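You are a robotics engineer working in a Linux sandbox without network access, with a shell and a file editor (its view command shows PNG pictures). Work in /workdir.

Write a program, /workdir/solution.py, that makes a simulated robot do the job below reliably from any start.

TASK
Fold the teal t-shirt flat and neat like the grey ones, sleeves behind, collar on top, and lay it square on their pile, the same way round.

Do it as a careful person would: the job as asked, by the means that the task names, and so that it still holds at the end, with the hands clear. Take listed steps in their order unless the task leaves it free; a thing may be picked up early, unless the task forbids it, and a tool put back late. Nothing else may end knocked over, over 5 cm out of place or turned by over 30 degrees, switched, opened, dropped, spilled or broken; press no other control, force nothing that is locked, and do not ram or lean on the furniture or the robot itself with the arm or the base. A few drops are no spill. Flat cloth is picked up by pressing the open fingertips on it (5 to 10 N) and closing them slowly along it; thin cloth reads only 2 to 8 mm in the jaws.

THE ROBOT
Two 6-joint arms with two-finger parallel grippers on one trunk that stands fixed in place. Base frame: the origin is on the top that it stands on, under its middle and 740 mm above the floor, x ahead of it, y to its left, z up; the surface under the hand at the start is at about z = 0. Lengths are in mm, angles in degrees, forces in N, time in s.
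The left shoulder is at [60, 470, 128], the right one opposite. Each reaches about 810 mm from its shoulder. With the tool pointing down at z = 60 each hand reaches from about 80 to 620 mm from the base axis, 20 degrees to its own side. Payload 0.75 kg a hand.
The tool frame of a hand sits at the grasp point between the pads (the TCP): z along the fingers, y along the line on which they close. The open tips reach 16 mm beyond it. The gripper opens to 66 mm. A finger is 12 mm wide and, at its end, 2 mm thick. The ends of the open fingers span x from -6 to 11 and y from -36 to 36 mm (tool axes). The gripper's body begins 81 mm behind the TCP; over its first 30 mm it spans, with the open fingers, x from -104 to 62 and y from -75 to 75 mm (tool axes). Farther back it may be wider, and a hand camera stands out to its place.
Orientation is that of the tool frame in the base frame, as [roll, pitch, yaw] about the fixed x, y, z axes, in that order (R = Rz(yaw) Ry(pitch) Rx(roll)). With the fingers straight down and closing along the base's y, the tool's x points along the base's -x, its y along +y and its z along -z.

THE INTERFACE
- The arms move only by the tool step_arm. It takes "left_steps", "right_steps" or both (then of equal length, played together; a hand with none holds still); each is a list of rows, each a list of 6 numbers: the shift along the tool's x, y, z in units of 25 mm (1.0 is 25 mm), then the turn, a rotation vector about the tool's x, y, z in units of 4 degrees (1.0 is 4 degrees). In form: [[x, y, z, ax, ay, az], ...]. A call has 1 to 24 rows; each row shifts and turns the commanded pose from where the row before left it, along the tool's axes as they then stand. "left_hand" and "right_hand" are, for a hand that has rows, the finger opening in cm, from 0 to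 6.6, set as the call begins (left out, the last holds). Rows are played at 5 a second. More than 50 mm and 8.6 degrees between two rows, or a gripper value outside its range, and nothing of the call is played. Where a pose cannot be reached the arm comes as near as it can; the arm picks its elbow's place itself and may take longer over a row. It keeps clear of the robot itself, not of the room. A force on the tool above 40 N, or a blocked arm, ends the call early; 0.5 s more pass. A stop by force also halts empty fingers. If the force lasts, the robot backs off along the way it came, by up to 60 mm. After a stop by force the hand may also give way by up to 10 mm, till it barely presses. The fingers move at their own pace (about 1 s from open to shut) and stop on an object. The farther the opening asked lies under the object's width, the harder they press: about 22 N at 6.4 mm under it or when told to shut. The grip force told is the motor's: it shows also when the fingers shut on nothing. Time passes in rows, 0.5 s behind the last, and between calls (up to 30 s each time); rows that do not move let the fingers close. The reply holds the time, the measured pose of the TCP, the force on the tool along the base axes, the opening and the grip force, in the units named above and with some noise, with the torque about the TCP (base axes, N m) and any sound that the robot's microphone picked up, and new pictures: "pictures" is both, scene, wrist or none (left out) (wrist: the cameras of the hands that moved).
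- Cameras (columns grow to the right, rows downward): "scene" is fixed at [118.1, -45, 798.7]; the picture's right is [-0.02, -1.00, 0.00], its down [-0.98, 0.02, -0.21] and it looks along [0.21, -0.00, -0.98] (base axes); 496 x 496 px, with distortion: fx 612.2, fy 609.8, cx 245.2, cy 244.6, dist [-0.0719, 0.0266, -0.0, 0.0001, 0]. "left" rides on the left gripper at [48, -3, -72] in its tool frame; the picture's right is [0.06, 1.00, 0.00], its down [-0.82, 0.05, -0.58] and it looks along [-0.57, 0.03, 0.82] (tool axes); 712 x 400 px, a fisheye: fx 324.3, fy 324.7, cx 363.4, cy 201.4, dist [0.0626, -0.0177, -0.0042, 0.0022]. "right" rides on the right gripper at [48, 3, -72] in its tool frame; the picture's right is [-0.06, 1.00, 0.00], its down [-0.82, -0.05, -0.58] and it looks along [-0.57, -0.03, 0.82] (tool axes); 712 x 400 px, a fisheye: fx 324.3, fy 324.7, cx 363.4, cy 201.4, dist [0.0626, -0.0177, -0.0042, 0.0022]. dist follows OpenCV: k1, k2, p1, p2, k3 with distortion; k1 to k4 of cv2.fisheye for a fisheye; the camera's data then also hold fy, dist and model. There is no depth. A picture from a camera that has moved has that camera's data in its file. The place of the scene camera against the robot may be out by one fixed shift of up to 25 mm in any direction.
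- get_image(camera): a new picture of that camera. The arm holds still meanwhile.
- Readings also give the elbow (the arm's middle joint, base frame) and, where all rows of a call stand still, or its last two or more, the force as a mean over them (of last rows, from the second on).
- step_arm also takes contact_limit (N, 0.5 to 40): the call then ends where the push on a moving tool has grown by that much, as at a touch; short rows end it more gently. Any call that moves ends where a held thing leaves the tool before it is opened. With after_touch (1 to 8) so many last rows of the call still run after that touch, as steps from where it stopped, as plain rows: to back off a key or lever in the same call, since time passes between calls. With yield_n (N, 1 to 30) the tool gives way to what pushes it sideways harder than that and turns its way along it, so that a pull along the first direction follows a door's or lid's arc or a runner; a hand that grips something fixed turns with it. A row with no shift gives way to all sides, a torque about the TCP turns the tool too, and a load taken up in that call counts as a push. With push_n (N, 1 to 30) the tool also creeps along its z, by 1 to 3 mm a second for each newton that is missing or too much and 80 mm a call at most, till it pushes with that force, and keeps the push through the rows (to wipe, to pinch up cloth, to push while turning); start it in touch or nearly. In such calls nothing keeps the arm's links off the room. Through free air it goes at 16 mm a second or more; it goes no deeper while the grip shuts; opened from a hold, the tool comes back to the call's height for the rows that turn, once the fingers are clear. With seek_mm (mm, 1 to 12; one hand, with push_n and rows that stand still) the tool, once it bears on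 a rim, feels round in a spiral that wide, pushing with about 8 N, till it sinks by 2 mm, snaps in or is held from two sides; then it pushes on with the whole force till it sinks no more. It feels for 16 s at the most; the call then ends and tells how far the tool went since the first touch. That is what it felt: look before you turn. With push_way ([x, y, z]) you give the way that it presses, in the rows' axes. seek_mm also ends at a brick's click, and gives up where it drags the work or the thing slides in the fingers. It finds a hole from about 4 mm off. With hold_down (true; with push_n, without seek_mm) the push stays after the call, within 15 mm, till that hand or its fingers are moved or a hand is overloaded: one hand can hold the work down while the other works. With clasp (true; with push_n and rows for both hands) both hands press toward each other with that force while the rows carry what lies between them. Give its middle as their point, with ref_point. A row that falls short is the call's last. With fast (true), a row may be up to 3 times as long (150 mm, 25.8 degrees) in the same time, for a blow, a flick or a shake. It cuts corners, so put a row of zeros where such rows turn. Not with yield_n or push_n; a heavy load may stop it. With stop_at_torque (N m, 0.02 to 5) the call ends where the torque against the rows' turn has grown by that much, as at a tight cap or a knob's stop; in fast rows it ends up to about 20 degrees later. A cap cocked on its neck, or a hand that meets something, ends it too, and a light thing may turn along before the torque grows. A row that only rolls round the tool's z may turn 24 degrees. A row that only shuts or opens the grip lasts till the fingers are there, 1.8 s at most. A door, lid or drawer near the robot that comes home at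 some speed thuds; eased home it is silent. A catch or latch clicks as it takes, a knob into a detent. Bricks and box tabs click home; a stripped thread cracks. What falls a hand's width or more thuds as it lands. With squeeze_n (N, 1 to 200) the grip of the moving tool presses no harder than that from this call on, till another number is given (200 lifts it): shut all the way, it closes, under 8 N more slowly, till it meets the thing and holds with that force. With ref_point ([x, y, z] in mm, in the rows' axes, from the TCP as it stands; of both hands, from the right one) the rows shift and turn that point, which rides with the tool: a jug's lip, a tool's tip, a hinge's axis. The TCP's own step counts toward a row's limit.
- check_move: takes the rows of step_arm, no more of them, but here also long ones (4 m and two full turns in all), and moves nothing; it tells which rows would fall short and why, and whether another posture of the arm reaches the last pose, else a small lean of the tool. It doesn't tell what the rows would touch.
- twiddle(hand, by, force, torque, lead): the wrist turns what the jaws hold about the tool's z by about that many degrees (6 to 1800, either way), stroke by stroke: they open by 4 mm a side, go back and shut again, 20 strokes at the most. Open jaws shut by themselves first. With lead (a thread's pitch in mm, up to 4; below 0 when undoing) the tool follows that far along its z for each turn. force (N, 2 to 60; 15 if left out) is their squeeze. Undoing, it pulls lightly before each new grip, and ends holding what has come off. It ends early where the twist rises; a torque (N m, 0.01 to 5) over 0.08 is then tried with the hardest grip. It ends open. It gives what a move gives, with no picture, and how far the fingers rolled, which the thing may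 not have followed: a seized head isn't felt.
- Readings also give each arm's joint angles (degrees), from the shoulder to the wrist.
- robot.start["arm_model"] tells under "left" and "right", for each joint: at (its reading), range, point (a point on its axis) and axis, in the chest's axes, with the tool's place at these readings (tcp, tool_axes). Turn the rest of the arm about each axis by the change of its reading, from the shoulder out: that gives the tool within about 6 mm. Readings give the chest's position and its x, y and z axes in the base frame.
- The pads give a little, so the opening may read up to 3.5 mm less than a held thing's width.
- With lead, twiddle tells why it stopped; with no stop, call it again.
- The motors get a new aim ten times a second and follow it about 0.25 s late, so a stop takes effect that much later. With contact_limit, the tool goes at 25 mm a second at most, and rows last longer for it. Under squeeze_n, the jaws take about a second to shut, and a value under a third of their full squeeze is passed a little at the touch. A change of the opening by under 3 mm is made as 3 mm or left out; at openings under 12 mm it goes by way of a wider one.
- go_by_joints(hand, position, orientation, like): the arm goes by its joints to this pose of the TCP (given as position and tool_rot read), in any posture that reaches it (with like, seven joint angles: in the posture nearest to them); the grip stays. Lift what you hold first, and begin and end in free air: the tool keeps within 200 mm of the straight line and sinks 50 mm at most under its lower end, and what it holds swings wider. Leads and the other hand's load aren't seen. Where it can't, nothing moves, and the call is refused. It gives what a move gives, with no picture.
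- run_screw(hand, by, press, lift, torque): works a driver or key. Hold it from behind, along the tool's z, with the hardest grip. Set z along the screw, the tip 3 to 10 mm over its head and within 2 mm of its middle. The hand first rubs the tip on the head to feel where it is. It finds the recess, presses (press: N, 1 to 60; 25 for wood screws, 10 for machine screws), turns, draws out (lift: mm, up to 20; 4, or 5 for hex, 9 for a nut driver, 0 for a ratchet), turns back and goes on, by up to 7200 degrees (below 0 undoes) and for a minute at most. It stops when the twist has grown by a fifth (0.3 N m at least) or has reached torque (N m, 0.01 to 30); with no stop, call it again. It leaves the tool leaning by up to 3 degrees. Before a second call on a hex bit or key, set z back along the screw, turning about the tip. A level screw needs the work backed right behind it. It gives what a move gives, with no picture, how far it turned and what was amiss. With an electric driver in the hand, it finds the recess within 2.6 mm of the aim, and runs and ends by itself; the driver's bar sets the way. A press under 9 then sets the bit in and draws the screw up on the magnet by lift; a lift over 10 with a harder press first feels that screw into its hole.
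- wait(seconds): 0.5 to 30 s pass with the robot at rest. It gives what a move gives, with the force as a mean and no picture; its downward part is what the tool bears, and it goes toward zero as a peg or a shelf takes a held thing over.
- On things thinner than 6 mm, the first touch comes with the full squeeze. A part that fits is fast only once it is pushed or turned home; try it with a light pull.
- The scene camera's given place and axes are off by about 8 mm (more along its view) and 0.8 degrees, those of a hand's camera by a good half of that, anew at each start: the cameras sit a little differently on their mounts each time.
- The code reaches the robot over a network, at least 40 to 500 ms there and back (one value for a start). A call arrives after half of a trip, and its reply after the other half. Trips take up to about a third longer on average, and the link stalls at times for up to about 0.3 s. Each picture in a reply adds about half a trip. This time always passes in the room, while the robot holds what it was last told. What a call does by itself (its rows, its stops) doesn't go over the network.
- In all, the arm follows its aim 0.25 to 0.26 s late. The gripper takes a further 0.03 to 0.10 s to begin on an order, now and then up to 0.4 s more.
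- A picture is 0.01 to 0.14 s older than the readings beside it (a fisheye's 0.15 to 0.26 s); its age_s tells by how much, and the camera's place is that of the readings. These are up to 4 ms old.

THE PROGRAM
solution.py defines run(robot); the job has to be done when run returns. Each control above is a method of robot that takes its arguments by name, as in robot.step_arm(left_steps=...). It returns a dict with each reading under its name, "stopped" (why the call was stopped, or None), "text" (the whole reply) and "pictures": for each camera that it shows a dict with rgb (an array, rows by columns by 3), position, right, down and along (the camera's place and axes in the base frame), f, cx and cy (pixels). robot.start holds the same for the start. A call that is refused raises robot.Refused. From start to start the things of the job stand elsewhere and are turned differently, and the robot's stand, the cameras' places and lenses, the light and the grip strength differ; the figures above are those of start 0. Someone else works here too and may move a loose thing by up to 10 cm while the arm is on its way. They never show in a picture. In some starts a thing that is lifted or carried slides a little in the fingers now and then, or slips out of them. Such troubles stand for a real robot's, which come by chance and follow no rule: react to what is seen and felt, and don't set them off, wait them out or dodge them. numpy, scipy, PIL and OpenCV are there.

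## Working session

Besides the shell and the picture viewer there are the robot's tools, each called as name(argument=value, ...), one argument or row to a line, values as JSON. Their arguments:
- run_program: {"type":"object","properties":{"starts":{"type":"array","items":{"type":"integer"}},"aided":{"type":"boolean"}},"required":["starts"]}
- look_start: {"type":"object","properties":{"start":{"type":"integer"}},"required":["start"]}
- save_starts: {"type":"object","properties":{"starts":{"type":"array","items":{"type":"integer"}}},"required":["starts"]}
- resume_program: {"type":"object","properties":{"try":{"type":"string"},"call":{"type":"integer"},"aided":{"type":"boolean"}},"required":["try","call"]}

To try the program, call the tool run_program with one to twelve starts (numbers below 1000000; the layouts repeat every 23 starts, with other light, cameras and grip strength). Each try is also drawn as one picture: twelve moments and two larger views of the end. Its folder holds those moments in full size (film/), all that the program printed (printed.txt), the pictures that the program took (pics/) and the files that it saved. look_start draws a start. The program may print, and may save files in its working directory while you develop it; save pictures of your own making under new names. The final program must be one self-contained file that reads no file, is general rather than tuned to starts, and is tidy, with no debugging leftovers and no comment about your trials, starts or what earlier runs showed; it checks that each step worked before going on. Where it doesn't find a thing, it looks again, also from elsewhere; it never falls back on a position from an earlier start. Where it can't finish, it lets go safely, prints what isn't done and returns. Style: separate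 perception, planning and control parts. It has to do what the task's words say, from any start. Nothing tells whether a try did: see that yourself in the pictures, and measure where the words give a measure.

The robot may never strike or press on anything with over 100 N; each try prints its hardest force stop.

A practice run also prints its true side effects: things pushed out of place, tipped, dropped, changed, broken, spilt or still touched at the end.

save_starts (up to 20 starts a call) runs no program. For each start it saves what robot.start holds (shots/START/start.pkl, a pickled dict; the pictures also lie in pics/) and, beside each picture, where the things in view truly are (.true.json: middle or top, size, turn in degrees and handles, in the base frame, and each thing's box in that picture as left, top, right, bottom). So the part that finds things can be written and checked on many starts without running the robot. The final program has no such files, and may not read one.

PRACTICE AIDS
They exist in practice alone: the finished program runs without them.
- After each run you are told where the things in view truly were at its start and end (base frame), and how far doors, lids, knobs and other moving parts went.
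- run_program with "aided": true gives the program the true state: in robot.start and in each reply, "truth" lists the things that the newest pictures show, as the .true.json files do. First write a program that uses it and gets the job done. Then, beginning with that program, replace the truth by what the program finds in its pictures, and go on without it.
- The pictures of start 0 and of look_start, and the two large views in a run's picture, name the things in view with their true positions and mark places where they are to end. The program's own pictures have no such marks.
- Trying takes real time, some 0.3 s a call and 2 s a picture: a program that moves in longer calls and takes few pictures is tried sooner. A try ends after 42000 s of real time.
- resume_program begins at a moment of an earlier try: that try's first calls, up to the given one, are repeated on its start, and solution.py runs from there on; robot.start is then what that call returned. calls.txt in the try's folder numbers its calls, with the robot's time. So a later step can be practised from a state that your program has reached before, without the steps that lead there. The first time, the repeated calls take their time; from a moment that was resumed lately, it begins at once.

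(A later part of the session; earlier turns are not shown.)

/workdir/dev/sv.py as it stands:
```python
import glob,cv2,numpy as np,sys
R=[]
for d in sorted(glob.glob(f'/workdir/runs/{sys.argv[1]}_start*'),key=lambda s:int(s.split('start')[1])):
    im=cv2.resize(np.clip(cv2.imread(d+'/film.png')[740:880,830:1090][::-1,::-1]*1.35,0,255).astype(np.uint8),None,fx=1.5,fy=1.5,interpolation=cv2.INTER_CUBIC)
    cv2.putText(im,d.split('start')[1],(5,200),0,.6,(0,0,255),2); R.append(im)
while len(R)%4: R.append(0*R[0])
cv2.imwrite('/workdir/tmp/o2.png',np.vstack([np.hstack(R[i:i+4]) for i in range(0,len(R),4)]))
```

run_program(
  starts=[161,162,163,164,165,166,167,178,180,181,182,183],
)

```text
start 161: the program ran to its end; ended at 190 s after 97 calls; force stops 0; side effects: none; picture: runs/055_start161/film.png
truly, at the start (base frame, mm): teal t-shirt middle [317.0, -9.0, 2.0], its own corners (two of the hem, then the upper outer ends) [[592.0, -167.0, 2.0], [559.0, 196.0, 3.0], [166.0, 253.0, 3.0], [216.0, -294.0, 3.0]], the middle of its top edge [94.0, -29.0, 2.0], 100% lying open; folded grey t-shirt middle [430.0, 408.0, 31.0], turned 91.0 degrees; folded grey t-shirt middle [422.0, 403.0, 10.0], turned 89.0 degrees
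truly, at the end (base frame, mm): teal t-shirt middle [434.0, 401.0, 53.0], its own corners (two of the hem, then the upper outer ends) [[373.0, 391.0, 49.0], [320.0, 427.0, 52.0], [387.0, 350.0, 51.0], [379.0, 454.0, 55.0]], the middle of its top edge [315.0, 392.0, 49.0], 26% lying open; folded grey t-shirt middle [430.0, 408.0, 31.0], turned 91.0 degrees; folded grey t-shirt middle [422.0, 403.0, 10.0], turned 89.0 degrees
The shirt is folded and lies on the pile.

start 162: the program ran to its end; ended at 186 s after 115 calls; force stops 0; side effects: none; picture: runs/055_start162/film.png
truly, at the start (base frame, mm): teal t-shirt middle [304.0, -76.0, 2.0], its own corners (two of the hem, then the upper outer ends) [[555.0, -270.0, 2.0], [572.0, 95.0, 3.0], [190.0, 204.0, 3.0], [165.0, -344.0, 3.0]], the middle of its top edge [80.0, -65.0, 2.0], 100% lying open; folded grey t-shirt middle [430.0, 408.0, 31.0], turned 91.0 degrees; folded grey t-shirt middle [422.0, 403.0, 10.0], turned 89.0 degrees
truly, at the end (base frame, mm): teal t-shirt middle [444.0, 412.0, 55.0], its own corners (two of the hem, then the upper outer ends) [[390.0, 380.0, 51.0], [333.0, 421.0, 52.0], [400.0, 358.0, 54.0], [404.0, 459.0, 54.0]], the middle of its top edge [324.0, 422.0, 53.0], 26% lying open; folded grey t-shirt middle [430.0, 408.0, 31.0], turned 91.0 degrees
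The shirt is folded and lies on the pile.

start 163: the program ran to its end; ended at 153 s after 91 calls; force stops 0; side effects: none; picture: runs/055_start163/film.png
truly, at the start (base frame, mm): teal t-shirt middle [300.0, -49.0, 2.0], its own corners (two of the hem, then the upper outer ends) [[602.0, -146.0, 2.0], [495.0, 202.0, 3.0], [98.0, 176.0, 2.0], [260.0, -348.0, 3.0]], the middle of its top edge [86.0, -115.0, 2.0], 100% lying open; folded grey t-shirt middle [430.0, 408.0, 31.0], turned 91.0 degrees; folded grey t-shirt middle [422.0, 403.0, 10.0], turned 89.0 degrees
truly, at the end (base frame, mm): teal t-shirt middle [436.0, 412.0, 55.0], its own corners (two of the hem, then the upper outer ends) [[404.0, 393.0, 51.0], [309.0, 424.0, 55.0], [401.0, 372.0, 53.0], [398.0, 467.0, 57.0]], the middle of its top edge [328.0, 415.0, 54.0], 26% lying open; folded grey t-shirt middle [430.0, 408.0, 31.0], turned 91.0 degrees; folded grey t-shirt middle [422.0, 403.0, 10.0], turned 89.0 degrees
The shirt is folded and lies on the pile.

start 164: the program ran to its end; ended at 161 s after 97 calls; force stops 0; side effects: none; picture: runs/055_start164/film.png
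truly, at the start (base frame, mm): teal t-shirt middle [334.0, -75.0, 2.0], its own corners (two of the hem, then the upper outer ends) [[620.0, -213.0, 2.0], [561.0, 147.0, 3.0], [165.0, 176.0, 3.0], [253.0, -366.0, 3.0]], the middle of its top edge [113.0, -111.0, 2.0], 100% lying open; folded grey t-shirt middle [430.0, 408.0, 31.0], turned 91.0 degrees; folded grey t-shirt middle [422.0, 403.0, 10.0], turned 89.0 degrees
truly, at the end (base frame, mm): teal t-shirt middle [440.0, 405.0, 55.0], its own corners (two of the hem, then the upper outer ends) [[396.0, 376.0, 54.0], [342.0, 426.0, 55.0], [396.0, 357.0, 61.0], [399.0, 457.0, 55.0]], the middle of its top edge [319.0, 405.0, 43.0], 27% lying open; folded grey t-shirt middle [430.0, 408.0, 31.0], turned 91.0 degrees; folded grey t-shirt middle [422.0, 403.0, 10.0], turned 89.0 degrees
The shirt is folded and lies on the pile.

start 165: the program ran to its end; ended at 157 s after 91 calls; force stops 0; side effects: none; picture: runs/055_start165/film.png
truly, at the start (base frame, mm): teal t-shirt middle [327.0, -57.0, 2.0], its own corners (two of the hem, then the upper outer ends) [[592.0, -232.0, 2.0], [581.0, 132.0, 3.0], [193.0, 213.0, 3.0], [208.0, -335.0, 3.0]], the middle of its top edge [103.0, -64.0, 2.0], 100% lying open; folded grey t-shirt middle [430.0, 408.0, 31.0], turned 91.0 degrees; folded grey t-shirt middle [422.0, 403.0, 10.0], turned 89.0 degrees
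truly, at the end (base frame, mm): teal t-shirt middle [447.0, 423.0, 55.0], its own corners (two of the hem, then the upper outer ends) [[406.0, 419.0, 46.0], [379.0, 455.0, 51.0], [387.0, 397.0, 65.0], [394.0, 477.0, 57.0]], the middle of its top edge [332.0, 418.0, 56.0], 26% lying open; folded grey t-shirt middle [423.0, 405.0, 10.0], turned 88.0 degrees
The shirt is folded and lies on the pile.

start 166: the program ran to its end; ended at 176 s after 95 calls; force stops 0; side effects: none; picture: runs/055_start166/film.png
truly, at the start (base frame, mm): teal t-shirt middle [343.0, -106.0, 2.0], its own corners (two of the hem, then the upper outer ends) [[628.0, -247.0, 2.0], [572.0, 113.0, 3.0], [176.0, 145.0, 3.0], [260.0, -397.0, 3.0]], the middle of its top edge [122.0, -141.0, 2.0], 100% lying open; folded grey t-shirt middle [430.0, 358.0, 31.0], turned 91.0 degrees; folded grey t-shirt middle [422.0, 353.0, 10.0], turned 89.0 degrees
truly, at the end (base frame, mm): teal t-shirt middle [436.0, 365.0, 55.0], its own corners (two of the hem, then the upper outer ends) [[392.0, 357.0, 51.0], [334.0, 410.0, 54.0], [395.0, 319.0, 53.0], [398.0, 420.0, 54.0]], the middle of its top edge [320.0, 367.0, 49.0], 26% lying open; folded grey t-shirt middle [436.0, 362.0, 31.0], turned 91.0 degrees; folded grey t-shirt middle [422.0, 354.0, 10.0], turned 89.0 degrees
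The shirt is folded and lies on the pile.

start 167: the program ran to its end; ended at 173 s after 97 calls; force stops 0; side effects: none; picture: runs/055_start167/film.png
truly, at the start (base frame, mm): teal t-shirt middle [290.0, -62.0, 2.0], its own corners (two of the hem, then the upper outer ends) [[597.0, -145.0, 2.0], [473.0, 198.0, 3.0], [78.0, 153.0, 3.0], [265.0, -363.0, 3.0]], the middle of its top edge [80.0, -138.0, 2.0], 100% lying open; folded grey t-shirt middle [430.0, 408.0, 31.0], turned 91.0 degrees; folded grey t-shirt middle [422.0, 403.0, 10.0], turned 89.0 degrees
truly, at the end (base frame, mm): teal t-shirt middle [439.0, 411.0, 55.0], its own corners (two of the hem, then the upper outer ends) [[399.0, 389.0, 57.0], [323.0, 418.0, 52.0], [398.0, 359.0, 60.0], [397.0, 473.0, 55.0]], the middle of its top edge [321.0, 412.0, 54.0], 26% lying open; folded grey t-shirt middle [430.0, 408.0, 31.0], turned 91.0 degrees; folded grey t-shirt middle [422.0, 403.0, 10.0], turned 89.0 degrees
The shirt is folded and lies on the pile.

start 178: the program ran to its end; ended at 184 s after 106 calls; force stops 0; side effects: none; picture: runs/055_start178/film.png
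truly, at the start (base frame, mm): teal t-shirt middle [304.0, -27.0, 2.0], its own corners (two of the hem, then the upper outer ends) [[555.0, -220.0, 2.0], [571.0, 144.0, 3.0], [189.0, 253.0, 3.0], [165.0, -295.0, 3.0]], the middle of its top edge [80.0, -17.0, 2.0], 100% lying open; folded grey t-shirt middle [430.0, 458.0, 31.0], turned 91.0 degrees; folded grey t-shirt middle [422.0, 453.0, 10.0], turned 89.0 degrees
truly, at the end (base frame, mm): teal t-shirt middle [437.0, 462.0, 54.0], its own corners (two of the hem, then the upper outer ends) [[313.0, 444.0, 51.0], [389.0, 508.0, 61.0], [391.0, 429.0, 51.0], [381.0, 508.0, 68.0]], the middle of its top edge [331.0, 478.0, 51.0], 26% lying open; folded grey t-shirt middle [431.0, 458.0, 31.0], turned 91.0 degrees; folded grey t-shirt middle [422.0, 453.0, 10.0], turned 89.0 degrees
The shirt is folded and lies on the pile.

start 180: the program ran to its end; ended at 181 s after 108 calls; force stops 0; side effects: none; picture: runs/055_start180/film.png
truly, at the start (base frame, mm): teal t-shirt middle [287.0, 52.0, 2.0], its own corners (two of the hem, then the upper outer ends) [[572.0, -88.0, 2.0], [515.0, 273.0, 3.0], [119.0, 302.0, 3.0], [205.0, -239.0, 3.0]], the middle of its top edge [66.0, 16.0, 2.0], 100% lying open; folded grey t-shirt middle [430.0, 508.0, 31.0], turned 91.0 degrees; folded grey t-shirt middle [422.0, 503.0, 10.0], turned 89.0 degrees
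truly, at the end (base frame, mm): teal t-shirt middle [442.0, 518.0, 54.0], its own corners (two of the hem, then the upper outer ends) [[387.0, 508.0, 52.0], [347.0, 552.0, 50.0], [393.0, 472.0, 61.0], [387.0, 575.0, 56.0]], the middle of its top edge [311.0, 504.0, 42.0], 28% lying open; folded grey t-shirt middle [432.0, 509.0, 31.0], turned 91.0 degrees; folded grey t-shirt middle [422.0, 503.0, 10.0], turned 89.0 degrees
The shirt is folded and lies on the pile.

start 181: the program ran to its end; ended at 161 s after 99 calls; force stops 0; side effects: none; picture: runs/055_start181/film.png
truly, at the start (base frame, mm): teal t-shirt middle [310.0, -43.0, 2.0], its own corners (two of the hem, then the upper outer ends) [[591.0, -191.0, 2.0], [544.0, 171.0, 3.0], [149.0, 213.0, 3.0], [220.0, -332.0, 3.0]], the middle of its top edge [88.0, -72.0, 2.0], 100% lying open; folded grey t-shirt middle [380.0, 408.0, 31.0], turned 91.0 degrees; folded grey t-shirt middle [372.0, 403.0, 10.0], turned 89.0 degrees
truly, at the end (base frame, mm): teal t-shirt middle [383.0, 406.0, 54.0], its own corners (two of the hem, then the upper outer ends) [[262.0, 378.0, 50.0], [284.0, 439.0, 52.0], [343.0, 361.0, 52.0], [333.0, 457.0, 55.0]], the middle of its top edge [273.0, 420.0, 55.0], 27% lying open; folded grey t-shirt middle [380.0, 408.0, 31.0], turned 91.0 degrees; folded grey t-shirt middle [372.0, 403.0, 10.0], turned 89.0 degrees
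The shirt is folded and lies on the pile.

start 182: the program ran to its end; ended at 193 s after 89 calls; force stops 0; side effects: none; picture: runs/055_start182/film.png
truly, at the start (base frame, mm): teal t-shirt middle [294.0, -77.0, 2.0], its own corners (two of the hem, then the upper outer ends) [[601.0, -155.0, 2.0], [471.0, 186.0, 3.0], [77.0, 134.0, 3.0], [273.0, -379.0, 3.0]], the middle of its top edge [84.0, -157.0, 2.0], 100% lying open; folded grey t-shirt middle [430.0, 408.0, 31.0], turned 91.0 degrees; folded grey t-shirt middle [422.0, 403.0, 10.0], turned 89.0 degrees
truly, at the end (base frame, mm): teal t-shirt middle [437.0, 406.0, 55.0], its own corners (two of the hem, then the upper outer ends) [[381.0, 401.0, 47.0], [324.0, 416.0, 52.0], [402.0, 364.0, 63.0], [395.0, 460.0, 55.0]], the middle of its top edge [321.0, 402.0, 54.0], 25% lying open; folded grey t-shirt middle [430.0, 408.0, 31.0], turned 91.0 degrees; folded grey t-shirt middle [422.0, 403.0, 10.0], turned 89.0 degrees
The shirt is folded and lies on the pile.

start 183: the program ran to its end; ended at 170 s after 100 calls; force stops 0; side effects: none; picture: runs/055_start183/film.png
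truly, at the start (base frame, mm): teal t-shirt middle [294.0, 77.0, 2.0], its own corners (two of the hem, then the upper outer ends) [[582.0, -57.0, 2.0], [518.0, 302.0, 3.0], [121.0, 325.0, 3.0], [217.0, -215.0, 3.0]], the middle of its top edge [74.0, 38.0, 2.0], 100% lying open; folded grey t-shirt middle [430.0, 508.0, 31.0], turned 91.0 degrees; folded grey t-shirt middle [422.0, 503.0, 10.0], turned 89.0 degrees
truly, at the end (base frame, mm): teal t-shirt middle [432.0, 516.0, 55.0], its own corners (two of the hem, then the upper outer ends) [[370.0, 496.0, 60.0], [325.0, 523.0, 52.0], [399.0, 470.0, 52.0], [396.0, 564.0, 54.0]], the middle of its top edge [313.0, 518.0, 51.0], 25% lying open; folded grey t-shirt middle [431.0, 508.0, 31.0], turned 91.0 degrees; folded grey t-shirt middle [422.0, 503.0, 10.0], turned 89.0 degrees
The shirt is folded and lies on the pile.
```

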